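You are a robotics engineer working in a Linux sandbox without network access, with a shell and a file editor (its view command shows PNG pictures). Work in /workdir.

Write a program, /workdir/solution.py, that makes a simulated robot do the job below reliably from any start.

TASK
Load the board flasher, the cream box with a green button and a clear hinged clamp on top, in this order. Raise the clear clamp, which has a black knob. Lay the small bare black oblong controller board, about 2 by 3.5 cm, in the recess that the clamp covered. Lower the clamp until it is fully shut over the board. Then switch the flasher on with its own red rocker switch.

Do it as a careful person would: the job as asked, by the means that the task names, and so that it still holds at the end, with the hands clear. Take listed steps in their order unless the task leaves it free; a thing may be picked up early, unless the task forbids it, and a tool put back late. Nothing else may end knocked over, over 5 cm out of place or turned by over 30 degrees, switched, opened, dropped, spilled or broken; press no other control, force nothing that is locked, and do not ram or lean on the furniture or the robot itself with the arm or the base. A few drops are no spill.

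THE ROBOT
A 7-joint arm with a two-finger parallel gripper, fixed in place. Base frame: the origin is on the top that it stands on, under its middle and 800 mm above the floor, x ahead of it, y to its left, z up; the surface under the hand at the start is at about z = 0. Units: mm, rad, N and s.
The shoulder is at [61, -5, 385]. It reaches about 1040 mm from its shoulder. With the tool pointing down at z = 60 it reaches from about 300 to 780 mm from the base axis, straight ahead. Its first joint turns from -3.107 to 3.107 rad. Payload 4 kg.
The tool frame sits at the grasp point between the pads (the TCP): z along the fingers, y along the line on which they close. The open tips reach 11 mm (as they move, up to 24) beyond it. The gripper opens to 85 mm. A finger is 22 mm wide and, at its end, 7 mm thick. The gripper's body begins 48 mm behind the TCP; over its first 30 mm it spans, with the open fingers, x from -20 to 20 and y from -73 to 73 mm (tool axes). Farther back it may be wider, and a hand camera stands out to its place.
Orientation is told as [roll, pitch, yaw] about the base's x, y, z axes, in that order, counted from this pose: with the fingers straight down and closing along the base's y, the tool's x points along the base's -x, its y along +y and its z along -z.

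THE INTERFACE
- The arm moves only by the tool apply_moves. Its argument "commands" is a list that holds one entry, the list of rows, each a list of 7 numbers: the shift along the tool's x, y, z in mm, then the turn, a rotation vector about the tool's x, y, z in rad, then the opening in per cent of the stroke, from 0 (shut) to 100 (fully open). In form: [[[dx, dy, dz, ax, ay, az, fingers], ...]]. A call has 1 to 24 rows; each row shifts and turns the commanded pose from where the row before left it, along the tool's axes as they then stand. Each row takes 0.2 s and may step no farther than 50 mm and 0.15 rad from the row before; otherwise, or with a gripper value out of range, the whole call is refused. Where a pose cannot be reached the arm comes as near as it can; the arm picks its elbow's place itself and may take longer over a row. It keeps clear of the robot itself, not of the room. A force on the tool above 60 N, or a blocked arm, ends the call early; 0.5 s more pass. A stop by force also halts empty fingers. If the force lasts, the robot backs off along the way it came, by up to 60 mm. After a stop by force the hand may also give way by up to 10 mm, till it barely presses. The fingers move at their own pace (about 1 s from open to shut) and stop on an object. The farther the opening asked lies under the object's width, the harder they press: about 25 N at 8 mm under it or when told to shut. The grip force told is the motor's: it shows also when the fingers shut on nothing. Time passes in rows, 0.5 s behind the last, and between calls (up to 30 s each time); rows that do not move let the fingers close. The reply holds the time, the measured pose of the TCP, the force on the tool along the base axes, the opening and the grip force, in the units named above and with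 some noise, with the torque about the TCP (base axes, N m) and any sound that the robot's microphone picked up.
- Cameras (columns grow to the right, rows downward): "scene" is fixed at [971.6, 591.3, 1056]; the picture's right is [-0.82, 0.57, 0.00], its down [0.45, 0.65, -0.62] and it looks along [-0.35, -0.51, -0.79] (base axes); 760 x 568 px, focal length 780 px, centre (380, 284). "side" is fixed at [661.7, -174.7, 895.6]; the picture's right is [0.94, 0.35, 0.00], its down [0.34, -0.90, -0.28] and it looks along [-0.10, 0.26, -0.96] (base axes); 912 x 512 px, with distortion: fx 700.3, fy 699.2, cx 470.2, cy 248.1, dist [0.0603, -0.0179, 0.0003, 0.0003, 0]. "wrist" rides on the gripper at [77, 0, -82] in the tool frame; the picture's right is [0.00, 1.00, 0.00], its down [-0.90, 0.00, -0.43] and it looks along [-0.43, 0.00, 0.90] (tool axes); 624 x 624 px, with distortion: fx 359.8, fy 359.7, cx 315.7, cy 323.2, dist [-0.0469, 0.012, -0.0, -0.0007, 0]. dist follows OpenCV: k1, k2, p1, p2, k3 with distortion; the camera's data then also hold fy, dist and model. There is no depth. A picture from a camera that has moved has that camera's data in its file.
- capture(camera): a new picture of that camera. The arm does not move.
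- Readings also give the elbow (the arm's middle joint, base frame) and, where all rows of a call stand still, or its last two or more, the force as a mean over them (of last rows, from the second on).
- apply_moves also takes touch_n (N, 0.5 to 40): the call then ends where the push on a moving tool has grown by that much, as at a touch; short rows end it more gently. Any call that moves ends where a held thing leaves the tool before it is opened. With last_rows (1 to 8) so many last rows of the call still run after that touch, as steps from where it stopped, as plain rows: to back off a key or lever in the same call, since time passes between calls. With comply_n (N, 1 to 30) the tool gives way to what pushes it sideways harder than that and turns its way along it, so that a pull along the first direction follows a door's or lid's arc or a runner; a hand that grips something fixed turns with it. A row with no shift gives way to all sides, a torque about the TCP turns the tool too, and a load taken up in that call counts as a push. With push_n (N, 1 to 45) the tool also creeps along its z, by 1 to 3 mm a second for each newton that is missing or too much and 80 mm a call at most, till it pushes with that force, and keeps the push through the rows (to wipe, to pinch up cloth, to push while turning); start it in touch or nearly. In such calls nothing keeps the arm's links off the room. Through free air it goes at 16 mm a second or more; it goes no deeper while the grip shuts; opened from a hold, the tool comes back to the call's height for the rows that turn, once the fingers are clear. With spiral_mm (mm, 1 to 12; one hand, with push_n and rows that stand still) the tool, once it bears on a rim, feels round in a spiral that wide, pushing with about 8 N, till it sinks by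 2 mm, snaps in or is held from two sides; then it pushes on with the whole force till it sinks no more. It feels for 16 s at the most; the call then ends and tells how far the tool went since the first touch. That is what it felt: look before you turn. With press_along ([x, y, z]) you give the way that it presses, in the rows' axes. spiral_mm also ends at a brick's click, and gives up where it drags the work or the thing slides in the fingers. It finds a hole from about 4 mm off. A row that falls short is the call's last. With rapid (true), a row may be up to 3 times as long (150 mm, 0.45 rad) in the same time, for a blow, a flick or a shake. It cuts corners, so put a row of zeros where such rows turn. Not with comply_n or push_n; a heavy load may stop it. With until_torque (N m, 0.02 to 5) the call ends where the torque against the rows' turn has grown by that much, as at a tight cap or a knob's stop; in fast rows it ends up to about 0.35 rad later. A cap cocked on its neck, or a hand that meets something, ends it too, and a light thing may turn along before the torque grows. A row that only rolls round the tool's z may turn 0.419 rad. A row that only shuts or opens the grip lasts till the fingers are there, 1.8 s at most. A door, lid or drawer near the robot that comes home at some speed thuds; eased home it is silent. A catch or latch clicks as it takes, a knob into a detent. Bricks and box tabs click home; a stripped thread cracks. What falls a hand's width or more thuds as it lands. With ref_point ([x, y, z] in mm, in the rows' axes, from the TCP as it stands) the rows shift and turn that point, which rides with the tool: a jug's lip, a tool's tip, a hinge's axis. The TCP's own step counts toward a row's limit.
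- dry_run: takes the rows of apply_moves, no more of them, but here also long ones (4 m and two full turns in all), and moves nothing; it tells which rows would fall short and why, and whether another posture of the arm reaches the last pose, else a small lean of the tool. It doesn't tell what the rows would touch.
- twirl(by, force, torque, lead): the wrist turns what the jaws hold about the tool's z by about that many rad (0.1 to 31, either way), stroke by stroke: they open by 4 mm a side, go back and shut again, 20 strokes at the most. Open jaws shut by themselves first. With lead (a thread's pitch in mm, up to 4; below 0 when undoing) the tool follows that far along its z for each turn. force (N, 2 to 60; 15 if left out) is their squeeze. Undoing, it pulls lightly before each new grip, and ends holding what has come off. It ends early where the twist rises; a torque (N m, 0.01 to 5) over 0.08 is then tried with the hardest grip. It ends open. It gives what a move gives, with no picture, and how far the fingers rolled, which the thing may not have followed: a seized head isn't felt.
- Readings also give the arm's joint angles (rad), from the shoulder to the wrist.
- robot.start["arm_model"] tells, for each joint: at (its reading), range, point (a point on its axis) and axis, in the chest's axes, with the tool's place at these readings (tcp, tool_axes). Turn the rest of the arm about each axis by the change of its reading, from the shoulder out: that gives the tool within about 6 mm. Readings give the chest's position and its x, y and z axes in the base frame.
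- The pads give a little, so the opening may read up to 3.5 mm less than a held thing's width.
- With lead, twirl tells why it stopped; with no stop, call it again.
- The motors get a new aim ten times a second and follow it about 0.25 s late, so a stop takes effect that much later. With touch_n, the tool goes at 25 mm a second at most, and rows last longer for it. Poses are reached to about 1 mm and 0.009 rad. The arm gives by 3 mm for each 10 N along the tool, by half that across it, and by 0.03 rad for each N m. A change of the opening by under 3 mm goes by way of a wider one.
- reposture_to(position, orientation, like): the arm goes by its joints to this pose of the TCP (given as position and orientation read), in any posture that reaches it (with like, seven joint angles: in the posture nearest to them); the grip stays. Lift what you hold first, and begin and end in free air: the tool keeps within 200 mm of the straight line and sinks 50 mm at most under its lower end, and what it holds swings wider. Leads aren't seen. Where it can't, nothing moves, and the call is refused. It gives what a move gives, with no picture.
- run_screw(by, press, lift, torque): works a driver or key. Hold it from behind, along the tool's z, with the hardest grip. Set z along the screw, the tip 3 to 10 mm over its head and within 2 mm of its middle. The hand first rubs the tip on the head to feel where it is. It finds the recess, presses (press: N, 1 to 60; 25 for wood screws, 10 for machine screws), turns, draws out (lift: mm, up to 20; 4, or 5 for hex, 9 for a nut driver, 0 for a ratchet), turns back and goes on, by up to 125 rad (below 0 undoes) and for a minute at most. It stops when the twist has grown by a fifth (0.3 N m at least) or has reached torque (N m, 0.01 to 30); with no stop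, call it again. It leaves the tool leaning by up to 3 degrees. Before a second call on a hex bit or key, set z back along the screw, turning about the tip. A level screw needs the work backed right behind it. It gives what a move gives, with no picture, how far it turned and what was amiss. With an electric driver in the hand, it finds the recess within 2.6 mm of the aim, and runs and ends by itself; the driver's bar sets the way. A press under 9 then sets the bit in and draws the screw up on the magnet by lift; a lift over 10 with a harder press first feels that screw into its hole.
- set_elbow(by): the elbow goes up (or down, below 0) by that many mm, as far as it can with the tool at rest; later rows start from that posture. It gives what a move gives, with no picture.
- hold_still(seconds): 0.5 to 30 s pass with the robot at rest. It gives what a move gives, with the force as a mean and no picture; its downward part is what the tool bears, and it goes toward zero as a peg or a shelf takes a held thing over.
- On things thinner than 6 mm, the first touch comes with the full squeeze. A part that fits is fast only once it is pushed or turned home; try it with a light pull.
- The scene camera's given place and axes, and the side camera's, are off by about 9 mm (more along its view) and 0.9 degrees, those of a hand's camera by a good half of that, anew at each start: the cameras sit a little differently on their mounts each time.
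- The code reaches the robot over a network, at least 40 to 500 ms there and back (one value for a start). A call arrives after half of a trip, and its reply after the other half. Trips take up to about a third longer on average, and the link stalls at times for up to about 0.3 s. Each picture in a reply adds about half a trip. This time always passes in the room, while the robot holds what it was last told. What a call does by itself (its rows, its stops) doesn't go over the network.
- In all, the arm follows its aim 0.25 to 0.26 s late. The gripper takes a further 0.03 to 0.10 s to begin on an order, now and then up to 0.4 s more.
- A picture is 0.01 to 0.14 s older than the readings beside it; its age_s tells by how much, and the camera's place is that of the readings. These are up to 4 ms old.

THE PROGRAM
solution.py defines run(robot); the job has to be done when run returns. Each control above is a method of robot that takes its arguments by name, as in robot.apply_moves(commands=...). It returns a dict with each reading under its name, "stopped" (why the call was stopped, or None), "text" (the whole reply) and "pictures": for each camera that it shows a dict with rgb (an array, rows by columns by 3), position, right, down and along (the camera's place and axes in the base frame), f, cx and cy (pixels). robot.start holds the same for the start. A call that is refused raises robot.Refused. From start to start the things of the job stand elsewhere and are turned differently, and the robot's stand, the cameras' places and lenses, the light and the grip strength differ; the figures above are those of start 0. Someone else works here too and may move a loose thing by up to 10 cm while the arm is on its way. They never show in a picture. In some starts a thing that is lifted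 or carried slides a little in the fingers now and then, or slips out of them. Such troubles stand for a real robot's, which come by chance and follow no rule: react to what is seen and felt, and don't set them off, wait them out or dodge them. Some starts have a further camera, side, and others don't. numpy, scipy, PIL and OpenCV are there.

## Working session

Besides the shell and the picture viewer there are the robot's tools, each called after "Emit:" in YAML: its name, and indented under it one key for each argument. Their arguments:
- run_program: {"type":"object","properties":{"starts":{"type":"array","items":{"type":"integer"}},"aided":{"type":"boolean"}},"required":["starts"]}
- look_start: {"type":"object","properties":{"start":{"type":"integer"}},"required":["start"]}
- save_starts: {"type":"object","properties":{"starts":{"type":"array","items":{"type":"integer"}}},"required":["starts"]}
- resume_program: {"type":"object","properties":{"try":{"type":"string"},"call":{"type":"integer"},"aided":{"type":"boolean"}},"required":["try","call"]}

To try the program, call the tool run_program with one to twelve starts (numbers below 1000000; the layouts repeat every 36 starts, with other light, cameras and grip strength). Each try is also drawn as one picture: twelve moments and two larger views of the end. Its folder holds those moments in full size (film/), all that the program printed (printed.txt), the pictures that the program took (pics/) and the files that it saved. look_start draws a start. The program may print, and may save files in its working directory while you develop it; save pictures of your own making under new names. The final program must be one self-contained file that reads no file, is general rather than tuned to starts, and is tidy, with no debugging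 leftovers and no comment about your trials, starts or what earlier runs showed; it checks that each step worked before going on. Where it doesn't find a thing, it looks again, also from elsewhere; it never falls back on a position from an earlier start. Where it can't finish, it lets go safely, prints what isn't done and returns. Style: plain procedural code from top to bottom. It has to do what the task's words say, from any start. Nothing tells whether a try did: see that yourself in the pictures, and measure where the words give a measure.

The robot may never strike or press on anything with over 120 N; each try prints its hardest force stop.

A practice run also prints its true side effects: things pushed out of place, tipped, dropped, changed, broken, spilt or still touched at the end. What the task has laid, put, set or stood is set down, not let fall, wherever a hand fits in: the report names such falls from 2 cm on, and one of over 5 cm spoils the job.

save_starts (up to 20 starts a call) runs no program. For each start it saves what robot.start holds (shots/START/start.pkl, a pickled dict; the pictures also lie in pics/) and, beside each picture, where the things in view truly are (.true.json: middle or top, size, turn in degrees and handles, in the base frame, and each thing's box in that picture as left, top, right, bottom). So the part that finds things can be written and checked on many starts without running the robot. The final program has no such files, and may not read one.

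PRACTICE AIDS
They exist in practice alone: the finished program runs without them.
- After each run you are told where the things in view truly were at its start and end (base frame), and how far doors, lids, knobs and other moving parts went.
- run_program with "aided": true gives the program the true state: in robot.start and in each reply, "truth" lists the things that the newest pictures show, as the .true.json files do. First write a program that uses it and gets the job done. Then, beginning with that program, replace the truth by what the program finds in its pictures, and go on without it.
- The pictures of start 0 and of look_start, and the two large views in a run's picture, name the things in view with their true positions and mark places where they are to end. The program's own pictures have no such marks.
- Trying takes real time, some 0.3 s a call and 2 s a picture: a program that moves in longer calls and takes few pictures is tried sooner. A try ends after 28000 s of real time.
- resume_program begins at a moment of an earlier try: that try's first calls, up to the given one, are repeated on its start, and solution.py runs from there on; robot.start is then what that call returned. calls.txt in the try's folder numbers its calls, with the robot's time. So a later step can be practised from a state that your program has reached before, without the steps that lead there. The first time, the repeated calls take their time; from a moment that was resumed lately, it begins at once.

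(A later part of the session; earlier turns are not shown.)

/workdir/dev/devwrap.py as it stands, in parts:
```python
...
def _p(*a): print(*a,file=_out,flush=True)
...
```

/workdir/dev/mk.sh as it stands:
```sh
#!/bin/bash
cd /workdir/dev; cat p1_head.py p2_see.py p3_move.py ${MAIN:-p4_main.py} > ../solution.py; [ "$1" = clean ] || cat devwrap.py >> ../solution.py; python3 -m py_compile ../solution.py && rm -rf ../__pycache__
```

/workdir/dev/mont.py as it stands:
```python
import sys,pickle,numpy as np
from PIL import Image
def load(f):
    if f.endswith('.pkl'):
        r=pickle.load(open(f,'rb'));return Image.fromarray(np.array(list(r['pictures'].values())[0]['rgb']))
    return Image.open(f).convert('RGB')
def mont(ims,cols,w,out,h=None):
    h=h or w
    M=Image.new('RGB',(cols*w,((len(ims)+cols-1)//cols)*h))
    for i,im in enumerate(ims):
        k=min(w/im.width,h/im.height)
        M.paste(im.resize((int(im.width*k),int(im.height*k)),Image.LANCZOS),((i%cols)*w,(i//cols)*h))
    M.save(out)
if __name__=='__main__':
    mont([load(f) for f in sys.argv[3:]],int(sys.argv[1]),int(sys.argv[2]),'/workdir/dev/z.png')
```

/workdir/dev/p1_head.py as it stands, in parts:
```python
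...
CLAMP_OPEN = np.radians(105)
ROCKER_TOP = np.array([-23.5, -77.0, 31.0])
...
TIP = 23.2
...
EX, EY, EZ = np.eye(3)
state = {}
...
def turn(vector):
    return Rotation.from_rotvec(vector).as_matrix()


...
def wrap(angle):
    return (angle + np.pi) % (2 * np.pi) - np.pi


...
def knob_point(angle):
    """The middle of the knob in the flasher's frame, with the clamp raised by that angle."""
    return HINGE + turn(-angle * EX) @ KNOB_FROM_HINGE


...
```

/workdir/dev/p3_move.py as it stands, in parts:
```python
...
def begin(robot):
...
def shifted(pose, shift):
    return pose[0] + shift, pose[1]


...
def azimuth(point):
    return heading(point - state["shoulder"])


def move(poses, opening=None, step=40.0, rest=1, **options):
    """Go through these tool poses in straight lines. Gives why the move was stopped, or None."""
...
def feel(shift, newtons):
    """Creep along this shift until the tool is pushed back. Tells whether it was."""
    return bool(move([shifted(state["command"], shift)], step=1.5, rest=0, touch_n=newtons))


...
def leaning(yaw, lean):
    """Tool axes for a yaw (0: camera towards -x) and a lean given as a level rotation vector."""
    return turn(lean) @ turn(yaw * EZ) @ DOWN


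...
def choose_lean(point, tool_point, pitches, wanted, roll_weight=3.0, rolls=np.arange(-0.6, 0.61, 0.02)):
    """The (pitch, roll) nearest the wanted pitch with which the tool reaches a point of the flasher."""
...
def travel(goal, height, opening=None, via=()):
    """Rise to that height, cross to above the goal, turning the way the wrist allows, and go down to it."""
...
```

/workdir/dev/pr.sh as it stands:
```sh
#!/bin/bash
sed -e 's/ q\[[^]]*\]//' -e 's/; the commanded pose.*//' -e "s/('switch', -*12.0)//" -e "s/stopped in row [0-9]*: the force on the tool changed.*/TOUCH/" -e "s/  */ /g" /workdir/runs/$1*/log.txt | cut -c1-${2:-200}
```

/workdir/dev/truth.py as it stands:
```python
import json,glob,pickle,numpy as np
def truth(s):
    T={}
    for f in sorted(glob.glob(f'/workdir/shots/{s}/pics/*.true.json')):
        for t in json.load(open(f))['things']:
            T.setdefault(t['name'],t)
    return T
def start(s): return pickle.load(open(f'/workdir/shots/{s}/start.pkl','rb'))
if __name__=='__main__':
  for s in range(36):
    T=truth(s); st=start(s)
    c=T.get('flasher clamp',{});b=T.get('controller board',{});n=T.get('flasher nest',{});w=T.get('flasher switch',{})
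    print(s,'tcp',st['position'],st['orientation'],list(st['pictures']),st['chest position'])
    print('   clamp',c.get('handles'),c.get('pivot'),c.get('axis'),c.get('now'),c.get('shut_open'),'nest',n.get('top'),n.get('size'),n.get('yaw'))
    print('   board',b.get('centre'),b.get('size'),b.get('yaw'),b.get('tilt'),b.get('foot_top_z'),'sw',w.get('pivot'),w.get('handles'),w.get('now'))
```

View /workdir/dev/z.png

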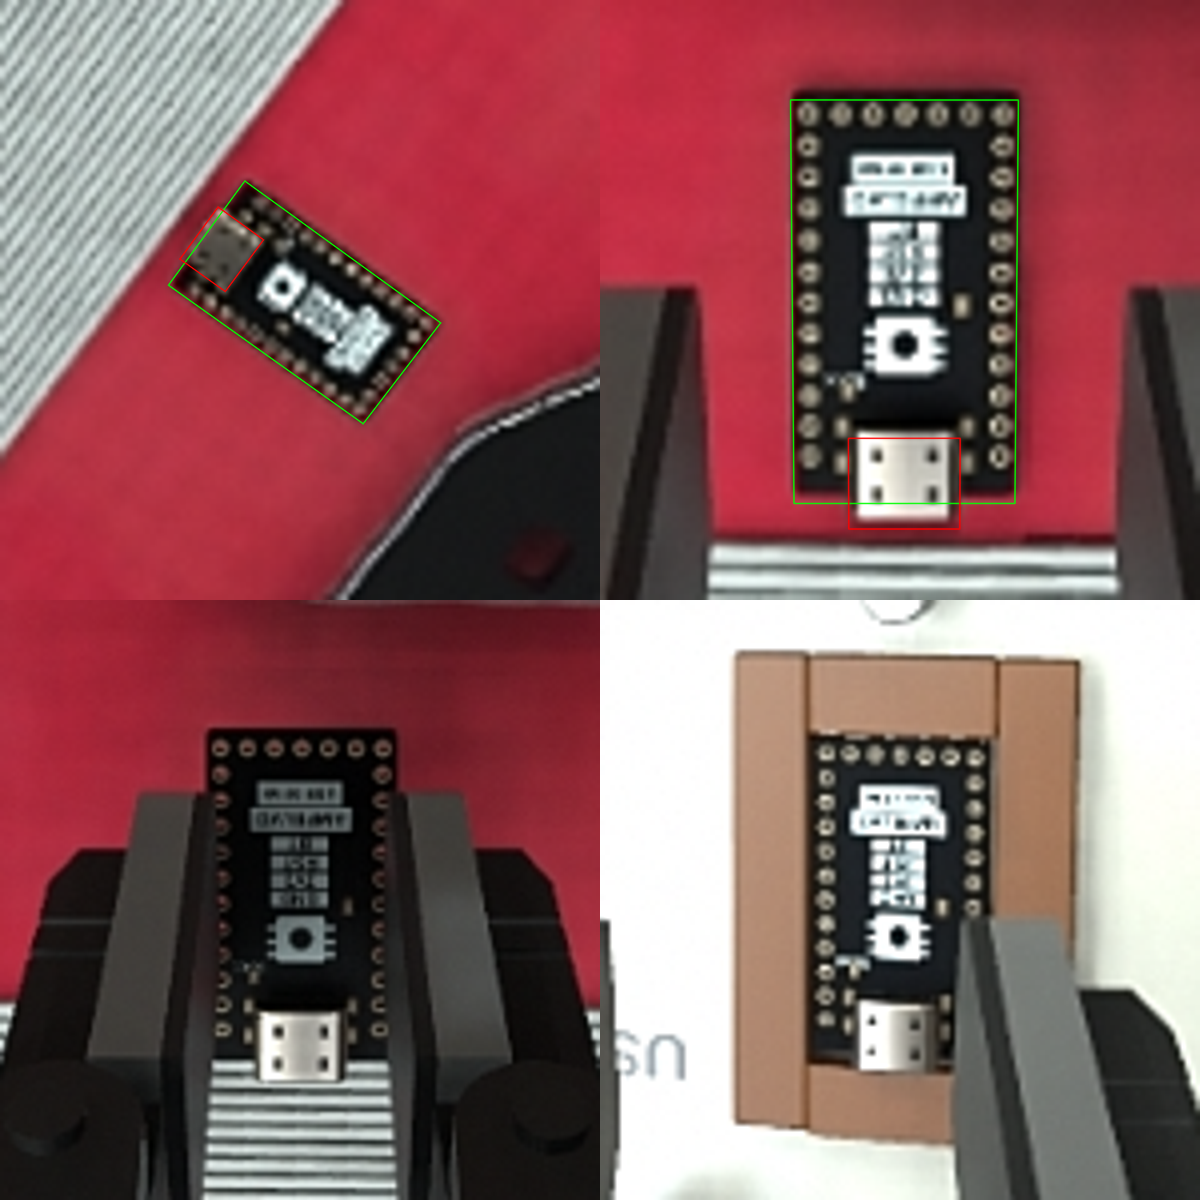

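```bash
cd /workdir/dev && cat > t14.py <<'E'
from lib2 import *
from truth import truth,start
class R: pass
for s in range(36):
    T=truth(s);r=R();r.start=start(s);begin(r)
    state['span']+=float(sys.argv[1])
    n=T['flasher nest'];c=T['flasher clamp']
    d=np.array(c['pivot'][:2])-n['top'][:2]
    yaw=np.radians(n['yaw']);
    if (turn(yaw*EZ)@EY)[:2]@d<0: yaw+=np.pi
    state['flasher']=np.r_[n['top'][:2],0.],turn(yaw*EZ)
    def cl(*a,**k):
        try: return np.round(choose_lean(*a,**k),2)
        except Setback: return None
    pit=np.arange(-0.7,0.5,0.02)
    print(s,'r',int(np.hypot(*(state['flasher'][0]-state['shoulder'])[:2])),'rel',int(np.degrees(wrap(yaw+np.pi/2-azimuth(state['flasher'][0])))),
      'sock',cl([0,14,47],TIP*EZ,np.arange(-0.6,0.33,0.02),0),'k0',cl(knob_point(0),(TIP-4.5)*EZ,pit,0,2.0),'k105',cl(knob_point(CLAMP_OPEN),(TIP-4.5)*EZ,pit,0,2.0),'rock',cl(ROCKER_TOP-7*EY,np.array([-11,0,TIP]),np.arange(-0.6,0.5,0.02),-0.1,1.0),list(r.start['pictures']))
E
python3 t14.py 0; echo; python3 t14.py 6 | cut -c1-110
```

```text
0 r 761 rel 43 sock [-0.2  -0.02] k0 [-0.06 -0.02] k105 [-0.34 -0.08] rock [-0.1  0. ] ['scene', 'wrist', 'side']
1 r 813 rel 60 sock [-0.42 -0.14] k0 [-0.22 -0.16] k105 [-0.48 -0.22] rock [-0.12 -0.04] ['scene', 'wrist', 'side']
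2 r 746 rel 17 sock [-0.12  0.  ] k0 [0. 0.] k105 [-0.32  0.  ] rock [-0.1  0. ] ['scene', 'wrist', 'side']
3 r 732 rel 165 sock [0. 0.] k0 [0.12 0.  ] k105 [0. 0.] rock [ 0.3  -0.02] ['scene', 'wrist', 'side']
4 r 650 rel 125 sock [0. 0.] k0 [0. 0.] k105 [0. 0.] rock [-0.1  0. ] ['scene', 'wrist', 'side']
5 r 792 rel 23 sock [-0.28  0.  ] k0 [-0.14 -0.02] k105 [-0.46 -0.06] rock [-0.1  0. ] ['scene', 'wrist', 'side']
6 r 782 rel -35 sock [-0.26  0.02] k0 [-0.14  0.  ] k105 [-0.4  0.1] rock [-0.1  0. ] ['scene', 'wrist', 'side']
7 r 741 rel 127 sock [0.06 0.  ] k0 [ 0.14 -0.04] k105 [0. 0.] rock [ 0.08 -0.2 ] ['scene', 'wrist', 'side']
8 r 786 rel 52 sock [-0.3  -0.06] k0 [-0.14 -0.08] k105 [-0.4  -0.14] rock [-0.1  0. ] ['scene', 'wrist', 'side']
9 r 738 rel 30 sock [-0.1  0. ] k0 [0. 0.] k105 [-0.26 -0.06] rock [-0.1  0. ] ['scene', 'wrist', 'side']
10 r 764 rel 116 sock [ 0.18 -0.04] k0 [ 0.18 -0.1 ] k105 [ 0.02 -0.04] rock [ 0.08 -0.2 ] ['scene', 'wrist', 'side']
11 r 725 rel 35 sock [-0.06  0.  ] k0 [0. 0.] k105 [-0.24 -0.02] rock [-0.1  0. ] ['scene', 'wrist', 'side']
12 r 683 rel 137 sock [0. 0.] k0 [0. 0.] k105 [0. 0.] rock [ 0.  -0.1] ['scene', 'wrist', 'side']
13 r 683 rel 84 sock [0. 0.] k0 [0. 0.] k105 [0. 0.] rock [-0.1  0. ] ['scene', 'wrist', 'side']
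14 r 698 rel 143 sock [0. 0.] k0 [0. 0.] k105 [0. 0.] rock [ 0.1  -0.08] ['scene', 'wrist', 'side']
15 r 754 rel 24 sock [-0.14 -0.02] k0 [-0.02  0.  ] k105 [-0.32 -0.06] rock [-0.1  0. ] ['scene', 'wrist', 'side']
16 r 705 rel -142 sock [0. 0.] k0 [0.04 0.  ] k105 [0. 0.] rock [0.16 0.16] ['scene', 'wrist', 'side']
17 r 751 rel 150 sock [0.06 0.  ] k0 [ 0.18 -0.02] k105 [0. 0.] rock [ 0.28 -0.14] ['scene', 'wrist', 'side']
18 r 722 rel 127 sock [0. 0.] k0 [ 0.06 -0.02] k105 [0. 0.] rock [ 0.04 -0.16] ['scene', 'wrist', 'side']
19 r 763 rel 68 sock [-0.18 -0.08] k0 [-0.12 -0.06] k105 [-0.24 -0.14] rock [-0.1  0. ] ['scene', 'wrist', 'side']
20 r 776 rel 137 sock [ 0.18 -0.02] k0 [ 0.26 -0.06] k105 [0.02 0.  ] rock [ 0.24 -0.26] ['scene', 'wrist', 'side']
21 r 661 rel 89 sock [0. 0.] k0 [0. 0.] k105 [0. 0.] rock [-0.1  0. ] ['scene', 'wrist', 'side']
22 r 696 rel 49 sock [0. 0.] k0 [0. 0.] k105 [-0.1  -0.02] rock [-0.1  0. ] ['scene', 'wrist', 'side']
23 r 737 rel 124 sock [0.04 0.  ] k0 [ 0.08 -0.06] k105 [0. 0.] rock [ 0.06 -0.18] ['scene', 'wrist', 'side']
24 r 663 rel 128 sock [0. 0.] k0 [0. 0.] k105 [0. 0.] rock [-0.08 -0.04] ['scene', 'wrist', 'side']
25 r 836 rel 129 sock [ 0.32 -0.18] k0 [ 0.44 -0.2 ] k105 [ 0.24 -0.1 ] rock [ 0.32 -0.42] ['scene', 'wrist', 'side']
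26 r 741 rel 0 sock [-0.1  0. ] k0 [0. 0.] k105 [-0.3  0. ] rock [-0.1  0. ] ['scene', 'wrist', 'side']
27 r 766 rel 37 sock [-0.2  -0.02] k0 [-0.08 -0.02] k105 [-0.38 -0.04] rock [-0.1  0. ] ['scene', 'wrist', 'side']
28 r 719 rel 123 sock [0. 0.] k0 [ 0.06 -0.02] k105 [0. 0.] rock [ 0.02 -0.14] ['scene', 'wrist', 'side']
29 r 779 rel 132 sock [ 0.2  -0.02] k0 [ 0.24 -0.1 ] k105 [ 0.04 -0.02] rock [ 0.18 -0.3 ] ['scene', 'wrist', 'side']
30 r 826 rel -47 sock [-0.48  0.08] k0 [-0.3  0.1] k105 [-0.6   0.16] rock [-0.2  0.1] ['scene', 'wrist', 'side']
31 r 782 rel 138 sock [ 0.2  -0.02] k0 [ 0.28 -0.08] k105 [0.04 0.  ] rock [ 0.26 -0.28] ['scene', 'wrist', 'side']
32 r 638 rel 171 sock [0. 0.] k0 [0. 0.] k105 [0. 0.] rock [ 0.02 -0.04] ['scene', 'wrist', 'side']
33 r 716 rel 67 sock [0. 0.] k0 [0. 0.] k105 [-0.08 -0.06] rock [-0.1  0. ] ['scene', 'wrist', 'side']
34 r 710 rel 94 sock [0. 0.] k0 [0. 0.] k105 [0. 0.] rock [-0.1  0. ] ['scene', 'wrist', 'side']
35 r 761 rel 100 sock [ 0.06 -0.1 ] k0 [ 0.1  -0.12] k105 [ 0.  -0.1] rock [-0.08 -0.16] ['scene', 'wrist', 'side']

0 r 761 rel 43 sock [-0.16 -0.02] k0 [-0.04 -0.02] k105 [-0.32 -0.08] rock [-0.1  0. ] ['scene', 'wrist', 'sid
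1 r 813 rel 60 sock [-0.36 -0.14] k0 [-0.22 -0.14] k105 [-0.42 -0.22] rock [-0.12 -0.02] ['scene', 'wrist', 's
2 r 746 rel 17 sock [-0.1  0. ] k0 [0. 0.] k105 [-0.3  0. ] rock [-0.1  0. ] ['scene', 'wrist', 'side']
3 r 732 rel 165 sock [0. 0.] k0 [0.1 0. ] k105 [0. 0.] rock [ 0.28 -0.02] ['scene', 'wrist', 'side']
4 r 650 rel 125 sock [0. 0.] k0 [0. 0.] k105 [0. 0.] rock [-0.1  0. ] ['scene', 'wrist', 'side']
5 r 792 rel 23 sock [-0.26  0.  ] k0 [-0.12 -0.02] k105 [-0.44 -0.04] rock [-0.1  0. ] ['scene', 'wrist', 'sid
6 r 782 rel -35 sock [-0.24  0.02] k0 [-0.1   0.02] k105 [-0.42  0.04] rock [-0.1  0. ] ['scene', 'wrist', 'si
7 r 741 rel 127 sock [0.02 0.  ] k0 [ 0.1  -0.04] k105 [0. 0.] rock [ 0.08 -0.18] ['scene', 'wrist', 'side']
8 r 786 rel 52 sock [-0.3  -0.04] k0 [-0.14 -0.06] k105 [-0.42 -0.1 ] rock [-0.1  0. ] ['scene', 'wrist', 'sid
9 r 738 rel 30 sock [-0.08  0.  ] k0 [0. 0.] k105 [-0.26 -0.02] rock [-0.1  0. ] ['scene', 'wrist', 'side']
10 r 764 rel 116 sock [ 0.14 -0.04] k0 [ 0.18 -0.08] k105 [ 0.02 -0.02] rock [ 0.02 -0.22] ['scene', 'wrist', 
11 r 725 rel 35 sock [-0.04  0.  ] k0 [0. 0.] k105 [-0.2  -0.04] rock [-0.1  0. ] ['scene', 'wrist', 'side']
12 r 683 rel 137 sock [0. 0.] k0 [0. 0.] k105 [0. 0.] rock [ 0.02 -0.04] ['scene', 'wrist', 'side']
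13 r 683 rel 84 sock [0. 0.] k0 [0. 0.] k105 [0. 0.] rock [-0.1  0. ] ['scene', 'wrist', 'side']
14 r 698 rel 143 sock [0. 0.] k0 [0. 0.] k105 [0. 0.] rock [ 0.08 -0.08] ['scene', 'wrist', 'side']
15 r 754 rel 24 sock [-0.12 -0.02] k0 [0. 0.] k105 [-0.32 -0.02] rock [-0.1  0. ] ['scene', 'wrist', 'side']
16 r 705 rel -142 sock [0. 0.] k0 [0. 0.] k105 [0. 0.] rock [0.14 0.16] ['scene', 'wrist', 'side']
17 r 751 rel 150 sock [0.04 0.  ] k0 [ 0.16 -0.02] k105 [0. 0.] rock [ 0.26 -0.14] ['scene', 'wrist', 'side']
18 r 722 rel 127 sock [0. 0.] k0 [ 0.04 -0.02] k105 [0. 0.] rock [ 0.04 -0.14] ['scene', 'wrist', 'side']
19 r 763 rel 68 sock [-0.18 -0.06] k0 [-0.06 -0.06] k105 [-0.24 -0.12] rock [-0.1  0. ] ['scene', 'wrist', 'si
20 r 776 rel 137 sock [ 0.14 -0.02] k0 [ 0.24 -0.06] k105 [0. 0.] rock [ 0.2  -0.28] ['scene', 'wrist', 'side'
21 r 661 rel 89 sock [0. 0.] k0 [0. 0.] k105 [0. 0.] rock [-0.1  0. ] ['scene', 'wrist', 'side']
22 r 696 rel 49 sock [0. 0.] k0 [0. 0.] k105 [-0.08 -0.02] rock [-0.1  0. ] ['scene', 'wrist', 'side']
23 r 737 rel 124 sock [0. 0.] k0 [ 0.08 -0.04] k105 [0. 0.] rock [ 0.06 -0.16] ['scene', 'wrist', 'side']
24 r 663 rel 128 sock [0. 0.] k0 [0. 0.] k105 [0. 0.] rock [-0.08  0.  ] ['scene', 'wrist', 'side']
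25 r 836 rel 129 sock [ 0.3  -0.16] k0 [ 0.46 -0.16] k105 [ 0.24 -0.08] rock [ 0.3 -0.4] ['scene', 'wrist', 's
26 r 741 rel 0 sock [-0.08  0.  ] k0 [0. 0.] k105 [-0.28  0.  ] rock [-0.1  0. ] ['scene', 'wrist', 'side']
27 r 766 rel 37 sock [-0.18 -0.02] k0 [-0.06  0.  ] k105 [-0.34 -0.06] rock [-0.1  0. ] ['scene', 'wrist', 'si
28 r 719 rel 123 sock [0. 0.] k0 [0.04 0.  ] k105 [0. 0.] rock [ 0.   -0.12] ['scene', 'wrist', 'side']
29 r 779 rel 132 sock [ 0.18 -0.02] k0 [ 0.26 -0.06] k105 [ 0.   -0.02] rock [ 0.22 -0.22] ['scene', 'wrist', 
30 r 826 rel -47 sock [-0.44  0.08] k0 [-0.24  0.12] k105 [-0.56  0.16] rock [-0.16  0.1 ] ['scene', 'wrist', 
31 r 782 rel 138 sock [ 0.16 -0.02] k0 [ 0.26 -0.06] k105 [0.02 0.  ] rock [ 0.26 -0.24] ['scene', 'wrist', 's
32 r 638 rel 171 sock [0. 0.] k0 [0. 0.] k105 [0. 0.] rock [ 0.   -0.06] ['scene', 'wrist', 'side']
33 r 716 rel 67 sock [0. 0.] k0 [0. 0.] k105 [-0.08 -0.04] rock [-0.1  0. ] ['scene', 'wrist', 'side']
34 r 710 rel 94 sock [0. 0.] k0 [0. 0.] k105 [0. 0.] rock [-0.1  0. ] ['scene', 'wrist', 'side']
35 r 761 rel 100 sock [ 0.08 -0.08] k0 [ 0.1 -0.1] k105 [ 0.   -0.08] rock [-0.08 -0.14] ['scene', 'wrist', 's
```

```bash
cd /workdir/dev && cat > x4.py <<'E'
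def run(robot):
    begin(robot)
    p=np.array([760.,0,130]);a=leaning(2.2,np.zeros(3))
    travel((p,a),175,9)
    _p('zero rows')
    for i in range(6): move([],rest=1)
    _p('hold')
    for i in range(6): robot.hold_still(seconds=0.5)
    _p('fingers')
    for i in range(6): move([],14 if i%2==0 else 9,rest=1)
    _p('steps down 0.5')
    for i in range(8): move([shifted(state['command'],-0.5*EZ)],rest=0)
    _p('steps down 2, slow');
    for i in range(6): move([shifted(state['command'],-2*EZ)],step=0.5,rest=0)
    _p('steps down 2, slow, rest 3');
    for i in range(6): move([shifted(state['command'],-2*EZ)],step=0.5,rest=3)
    _p('steps down 2, touch');
    for i in range(6): feel(-2*EZ,3)
E
MAIN=x4.py ./mk.sh
```

```text
(no output)
```

Emit:
run_program:
  starts: [2]

```text
start 2: the program ran to its end; ended at 66 s after 46 calls; force stops 0; side effects: none; picture: runs/011_start2/film.png
truly, at the start (base frame, mm): flasher clamp middle [804.0, -40.0, 57.0], turned to -0.0 degrees (shut 0.0, open 105.0); controller board middle [538.0, -15.0, 9.0], turned 124.0 degrees; flasher nest top [803.0, -40.0, 45.0], turned -75.0 degrees; flasher switch middle [726.0, -35.0, 25.0], turned to -12.0 degrees (shut -12.0, open 12.0); cable middle [528.0, 19.0, 5.0], turned to 0.0 degrees (shut -55.0, open 55.0); cable middle [539.0, -7.0, 6.0], turned to 0.0 degrees (shut -55.0, open 55.0); rainbow ribbon cable middle [551.0, 37.0, 5.0], turned -45.0 degrees; cable middle [582.0, 35.0, 6.0], turned to -0.0 degrees (shut -55.0, open 55.0); cable middle [506.0, 1.0, 5.0], turned to 0.0 degrees (shut -55.0, open 55.0); cable middle [557.0, -25.0, 6.0], turned to -0.0 degrees (shut -55.0, open 55.0); controller box lid middle [512.0, 65.0, 8.0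], turned to 180.3 degrees (shut 0.0, open 182.0); cable middle [573.0, 56.0, 5.0], turned to -0.0 degrees (shut -55.0, open 55.0); round sensor board middle [560.0, 88.0, 11.0], turned -51.0 degrees; cable middle [601.0, 17.0, 6.0], turned to -0.0 degrees (shut -55.0, open 55.0); controller box middle [469.0, 30.0, 10.0], turned -51.0 degrees; white ribbon cable middle [574.0, -42.0, 6.0], turned -45.0 degrees
truly, at the end (base frame, mm): flasher clamp middle [804.0, -40.0, 57.0], turned to -0.0 degrees (shut 0.0, open 105.0); controller board middle [538.0, -15.0, 9.0], turned 124.0 degrees; flasher nest top [803.0, -40.0, 45.0], turned -75.0 degrees; flasher switch middle [726.0, -35.0, 25.0], turned to -12.0 degrees (shut -12.0, open 12.0); board flasher middle [803.0, -61.0, 31.0], turned -75.0 degrees; flash button middle [798.0, -98.0, 47.0], slid to -0.0 (shut 0.0, open 3.0); cable middle [676.0, 21.0, 6.0], turned to 0.0 degrees (shut -55.0, open 55.0); bag of audio jacks middle [717.0, 104.0, 8.0], turned -45.0 degrees; white ribbon cable middle [659.0, 40.0, 6.0], turned -45.0 degrees; cable middle [637.0, -17.0, 6.0], turned to 0.0 degrees (shut -55.0, open 55.0); cable middle [642.0, 57.0, 6.0], turned to -0.0 degrees (shut -55.0, open 55.0); white ribbon cable middle [618.0, 0.0, 6.0], turned -45.0 degrees; cable middle [625.0, 76.0, 6.0], turned to -0.0 degrees (shut -55.0, open 55.0); cable middle [601.0, 17.0, 6.0], turned to -0.0 degrees (shut -55.0, open 55.0); cable middle [616.0, 95.0, 5.0], turned to -0.0 degrees (shut -55.0, open 55.0); bag of diodes middle [670.0, 153.0, 9.0], turned -45.0 degrees
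truly, parts that move: flasher clamp turns from 0 (shut) to 105 (open) degrees: -0 at the start, -0 to -0 on the way, -0 at the end; flasher switch turns from -12 (shut) to 12 (open) degrees: -12 at the start, -12 to -12 on the way, -12 at the end; cable turns from -55 (shut) to 55 (open) degrees: 0 at the start, 0 to 0 on the way, 0 at the end; cable turns from -55 (shut) to 55 (open) degrees: 0 at the start, 0 to 0 on the way, 0 at the end; cable turns from -55 (shut) to 55 (open) degrees: -0 at the start, -0 to -0 on the way, -0 at the end; cable turns from -55 (shut) to 55 (open) degrees: 0 at the start, 0 to 0 on the way, 0 at the end; cable turns from -55 (shut) to 55 (open) degrees: -0 at the start, -0 to -0 on the way, -0 at the end; controller box lid turns from 0 (shut) to 182 (open) degrees: 180.3 at the start, 180.3 to 180.3 on the way, 180.3 at the end
```

```bash
cd /workdir/dev && ./pr.sh 011_start2 110
```

```text
 #1 t6.7 [681.8, 5.4, 205.6] [-0.003, -0.002, -2.613] F[0.5, 0.6, -0.1] w8.2 
 #2 t10.6 [759.6, -1.4, 131.3] [0.0, -0.003, 2.201] F[-0.3, -0.3, 0.1] w8.2 
zero rows
 #3 t11.6 [759.7, -1.3, 131.7] [0.0, -0.003, 2.201] F[0.31, -0.06, 0.08] w8.2 
 #4 t12.5 [759.7, -1.2, 131.6] [0.0, -0.003, 2.201] F[-0.17, -0.05, 0.0] w8.2 
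 #5 t13.4 [759.7, -1.3, 131.6] [0.0, -0.003, 2.201] F[-0.11, -0.07, -0.12] w8.2 
 #6 t14.3 [759.7, -1.3, 131.6] [0.0, -0.003, 2.201] F[-0.07, -0.05, 0.26] w8.2 
 #7 t15.2 [759.7, -1.3, 131.6] [0.0, -0.003, 2.201] F[-0.13, -0.2, -0.11] w8.2 
 #8 t16.2 [759.7, -1.3, 131.6] [0.0, -0.003, 2.201] F[-0.28, 0.03, -0.05] w8.2 
hold
 #9 t17.4 [759.7, -1.3, 131.6] [0.0, -0.003, 2.201] F[0.11, 0.09, -0.08] w8.2 
 #10 t18.6 [759.7, -1.3, 131.6] [0.0, -0.003, 2.201] F[0.09, -0.13, -0.22] w8.2 
 #11 t19.8 [759.7, -1.2, 131.6] [0.0, -0.003, 2.201] F[0.0, 0.06, 0.29] w8.2 
 #12 t21.0 [759.7, -1.3, 131.6] [0.0, -0.003, 2.201] F[0.21, -0.43, 0.17] w8.2 
 #13 t22.2 [759.7, -1.3, 131.6] [0.0, -0.003, 2.201] F[-0.3, 0.07, -0.15] w8.2 
 #14 t23.4 [759.7, -1.2, 131.6] [0.0, -0.003, 2.201] F[0.06, -0.22, -0.09] w8.2 
fingers
 #15 t24.5 [759.7, -1.2, 131.6] [0.0, -0.003, 2.201] F[-0.03, 0.1, -0.2] w14.4 
 #16 t25.6 [759.7, -1.3, 131.6] [0.0, -0.003, 2.201] F[-0.25, 0.02, -0.19] w8.7 
 #17 t26.6 [759.7, -1.2, 131.6] [0.0, -0.003, 2.201] F[0.07, 0.41, 0.13] w13.9 
 #18 t27.7 [759.7, -1.3, 131.6] [0.0, -0.003, 2.201] F[0.2, 0.2, 0.01] w9.6 
 #19 t28.9 [759.7, -1.3, 131.6] [0.0, -0.003, 2.201] F[0.03, 0.0, 0.13] w14.0 
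 #20 t30.0 [759.7, -1.3, 131.6] [0.0, -0.003, 2.201] F[0.0, -0.06, -0.21] w9.2 
steps down 0.5
 #21 t30.9 [759.7, -1.1, 130.6] [0.0, -0.003, 2.201] F[-1.1, -0.8, -0.2] w9.2 
 #22 t31.8 [759.2, -0.1, 130.3] [0.0, -0.003, 2.201] F[-0.2, 0.1, -1.4] w9.2 
 #23 t32.7 [759.3, -0.1, 129.3] [0.0, -0.003, 2.201] F[0.5, 0.2, 0.0] w9.2 
 #24 t33.7 [759.5, -0.2, 128.8] [0.0, -0.003, 2.201] F[0.3, 0.3, 0.5] w9.2 
 #25 t34.6 [759.5, -0.2, 128.7] [0.0, -0.003, 2.201] F[0.4, 0.4, -0.1] w9.2 
 #26 t35.5 [759.4, -0.2, 127.4] [0.0, -0.003, 2.201] F[0.0, -0.5, -0.3] w9.2 
 #27 t36.4 [759.4, -0.3, 127.6] [0.0, -0.003, 2.201] F[-0.1, -0.1, -0.4] w9.2 
 #28 t37.3 [759.4, -0.1, 126.4] [0.0, -0.003, 2.201] F[-0.3, -0.4, -0.1] w9.2 
steps down 2, slow
 #29 t38.9 [759.5, -0.4, 125.4] [0.0, -0.003, 2.201] F[-1.5, -0.9, -0.3] w9.2 
 #30 t40.4 [759.4, -0.3, 122.1] [0.0, -0.003, 2.201] F[-0.1, -0.7, -0.3] w9.2 
 #31 t41.9 [759.6, -0.5, 121.3] [0.0, -0.003, 2.201] F[-0.1, -0.2, -0.5] w9.2 
 #32 t43.5 [759.5, -0.5, 119.1] [0.0, -0.003, 2.201] F[1.5, -0.1, 0.1] w9.2 
 #33 t45.0 [759.9, -0.5, 116.6] [0.0, -0.003, 2.201] F[0.7, 0.3, 0.5] w9.2 
 #34 t46.5 [759.7, -0.4, 115.4] [0.0, -0.003, 2.201] F[0.7, -1.2, 0.5] w9.2 
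steps down 2, slow, rest 3
 #35 t48.6 [759.7, -0.5, 113.2] [0.0, -0.003, 2.201] F[-0.31, -0.09, -0.11] w9.2 
 #36 t50.7 [759.4, -0.1, 110.8] [0.0, -0.003, 2.201] F[0.18, 0.12, 0.09] w9.2 
 #37 t52.8 [759.4, -0.4, 108.6] [0.0, -0.003, 2.201] F[-0.2, -0.18, 0.1] w9.2 
 #38 t55.0 [759.6, -0.3, 106.5] [0.0, -0.003, 2.201] F[0.05, -0.06, -0.08] w9.2 
 #39 t57.1 [759.5, -0.5, 105.5] [0.0, -0.003, 2.201] F[-0.25, -0.42, -0.04] w9.2 
 #40 t59.2 [759.8, -0.4, 102.8] [0.0, -0.003, 2.201] F[0.07, -0.05, -0.26] w9.2 
steps down 2, touch
 #41 t60.4 [760.0, -0.4, 100.5] [0.0, -0.003, 2.201] F[0.3, -0.2, 0.0] w9.2 
 #42 t61.5 [760.0, -0.3, 98.7] [0.0, -0.003, 2.201] F[-0.4, -0.1, -0.3] w9.2 
 #43 t62.6 [760.0, -0.3, 96.6] [0.0, -0.003, 2.201] F[-0.3, -0.5, 0.4] w9.2 
 #44 t63.7 [759.3, -0.8, 94.3] [0.0, -0.003, 2.201] F[-0.2, -0.5, -0.2] w9.2 
 #45 t64.8 [759.7, -0.6, 92.3] [0.0, -0.003, 2.201] F[-0.4, -0.4, -0.2] w9.2 
 #46 t66.0 [759.9, -0.8, 90.2] [0.0, -0.003, 2.201] F[-0.2, -0.6, 0.4] w9.2 
mount [0. 0. 0. 0. 0. 0.] cpu 1.352459715
```

```bash
cd /workdir && grep -h -i "reach" runs/0*/log.txt | cut -c1-420 | head -8; grep -h -o "stopped in row.*" runs/0*/log.txt | sed 's/[0-9.]\+/N/g' | sort | uniq -c | cut -c1-300
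```

```text
!! switch_on the flasher is out of reach
!! switch_on the flasher is out of reach
!! switch_on the flasher is out of reach
!! switch_on the flasher is out of reach
!! switch_on the flasher is out of reach
!! switch_on the flasher is out of reach
   #46 t119.7 [897.1, 73.7, 179.2] [-0.054, 0.374, -3.131] F[-0.2, 0.4, 0.1] w26.4 q[ 0.09  1.36  0.14  0.21 -0.18  1.19 -0.03]  out of reach, approached as far as the arm can: row 4 (row 4: the arm is stretched; short by 6.0 mm and 0.035 rad)
     16 stopped in row N: the force on the tool changed by as much as was asked; the commanded pose now lies on the row's line, as far along as the tool got
     12 stopped in row N: the held thing left the tool; the commanded pose is now the measured one
```

```bash
cd /workdir && grep -h -B3 -A6 "out of reach, approached" runs/0*/log.txt | cut -c1-300; python3 - <<'E'
import pickle
log,m=pickle.load(open('/workdir/runs/010_start5/log.pkl','rb'))
for l in log:
    if 'out of reach' in l[3]['text']: print(l[3]['text'], l[3].keys())
E
```

```text
   #45 capture ('clamp', 86.4) ('board', -89.0, 173, [904.0, 74.0, 46.0], [42.0, 51.0]) ('nest', [856.0, 90.0, 45.0], -59.0) ('switch', -12.0)
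 = spot_boards ((0.760 [908.6  69.9   7. ] rpy [ 0.  0. 90.]))
 = fit_board ([909.52  69.77   0.9 ] rpy [14.6 -2.6 89.3] 0.709)
   #46 t119.7 [897.1, 73.7, 179.2] [-0.054, 0.374, -3.131] F[-0.2, 0.4, 0.1] w26.4 q[ 0.09  1.36  0.14  0.21 -0.18  1.19 -0.03]  out of reach, approached as far as the arm can: row 4 (row 4: the arm is stretched; short by 6.0 mm and 0.035 rad)
   #47 capture ('clamp', 86.4) ('board', -89.0, 173, [904.0, 74.0, 46.0], [42.0, 51.0]) ('nest', [856.0, 90.0, 45.0], -59.0) ('switch', -12.0)
 = spot_boards ((0.708 [901.12  74.17   0.9 ] rpy [ 0.  0. 90.]))
 = fit_board ([901.93  74.39   8.37] rpy [-9.1 -2.7 90.5] 0.672)
 = spot_boards ((0.732 [901.92  74.17   7.  ] rpy [ 0.  0. 90.]))
 = fit_board ([902.59  74.28  14.18] rpy [-13.   -2.   90.7] 0.675)
 = spot_boards ((0.882 [904.32  73.37  46.9 ] rpy [ 0.  0. 90.]))
t: 119.7
position: [897.1, 73.7, 179.2]
orientation: [-0.054, 0.374, -3.131]
contact_force: [-0.2, 0.4, 0.1]
ft_torque: [0.02, 0.03, 0.0]
grip_width: 26.4
gripper_force: 0.1
joint angles: [0.089, 1.365, 0.141, 0.213, -0.178, 1.19, -0.03]
elbow: [471.6, 28.9, 469.2]
out of reach, approached as far as the arm can: row 4 (row 4: the arm is stretched; short by 6.0 mm and 0.035 rad)
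joints allow a turn about the tool's z of: [2.967, -3.142]
chest position: [-0.1, -0.1, 384.7]
chest axes: [[1.0, 0.0, 0.0], [0.0, 1.0, 0.0], [0.0, 0.0, 1.0]] dict_keys(['stopped', 'text', 't', 'position', 'orientation', 'contact_force', 'ft_torque', 'grip_width', 'gripper_force', 'joint angles', 'elbow', 'out of reach, approached as far as the arm can', "joints allow a turn about the tool's z of", 'chest position', 'chest axes', 'truth'])
```

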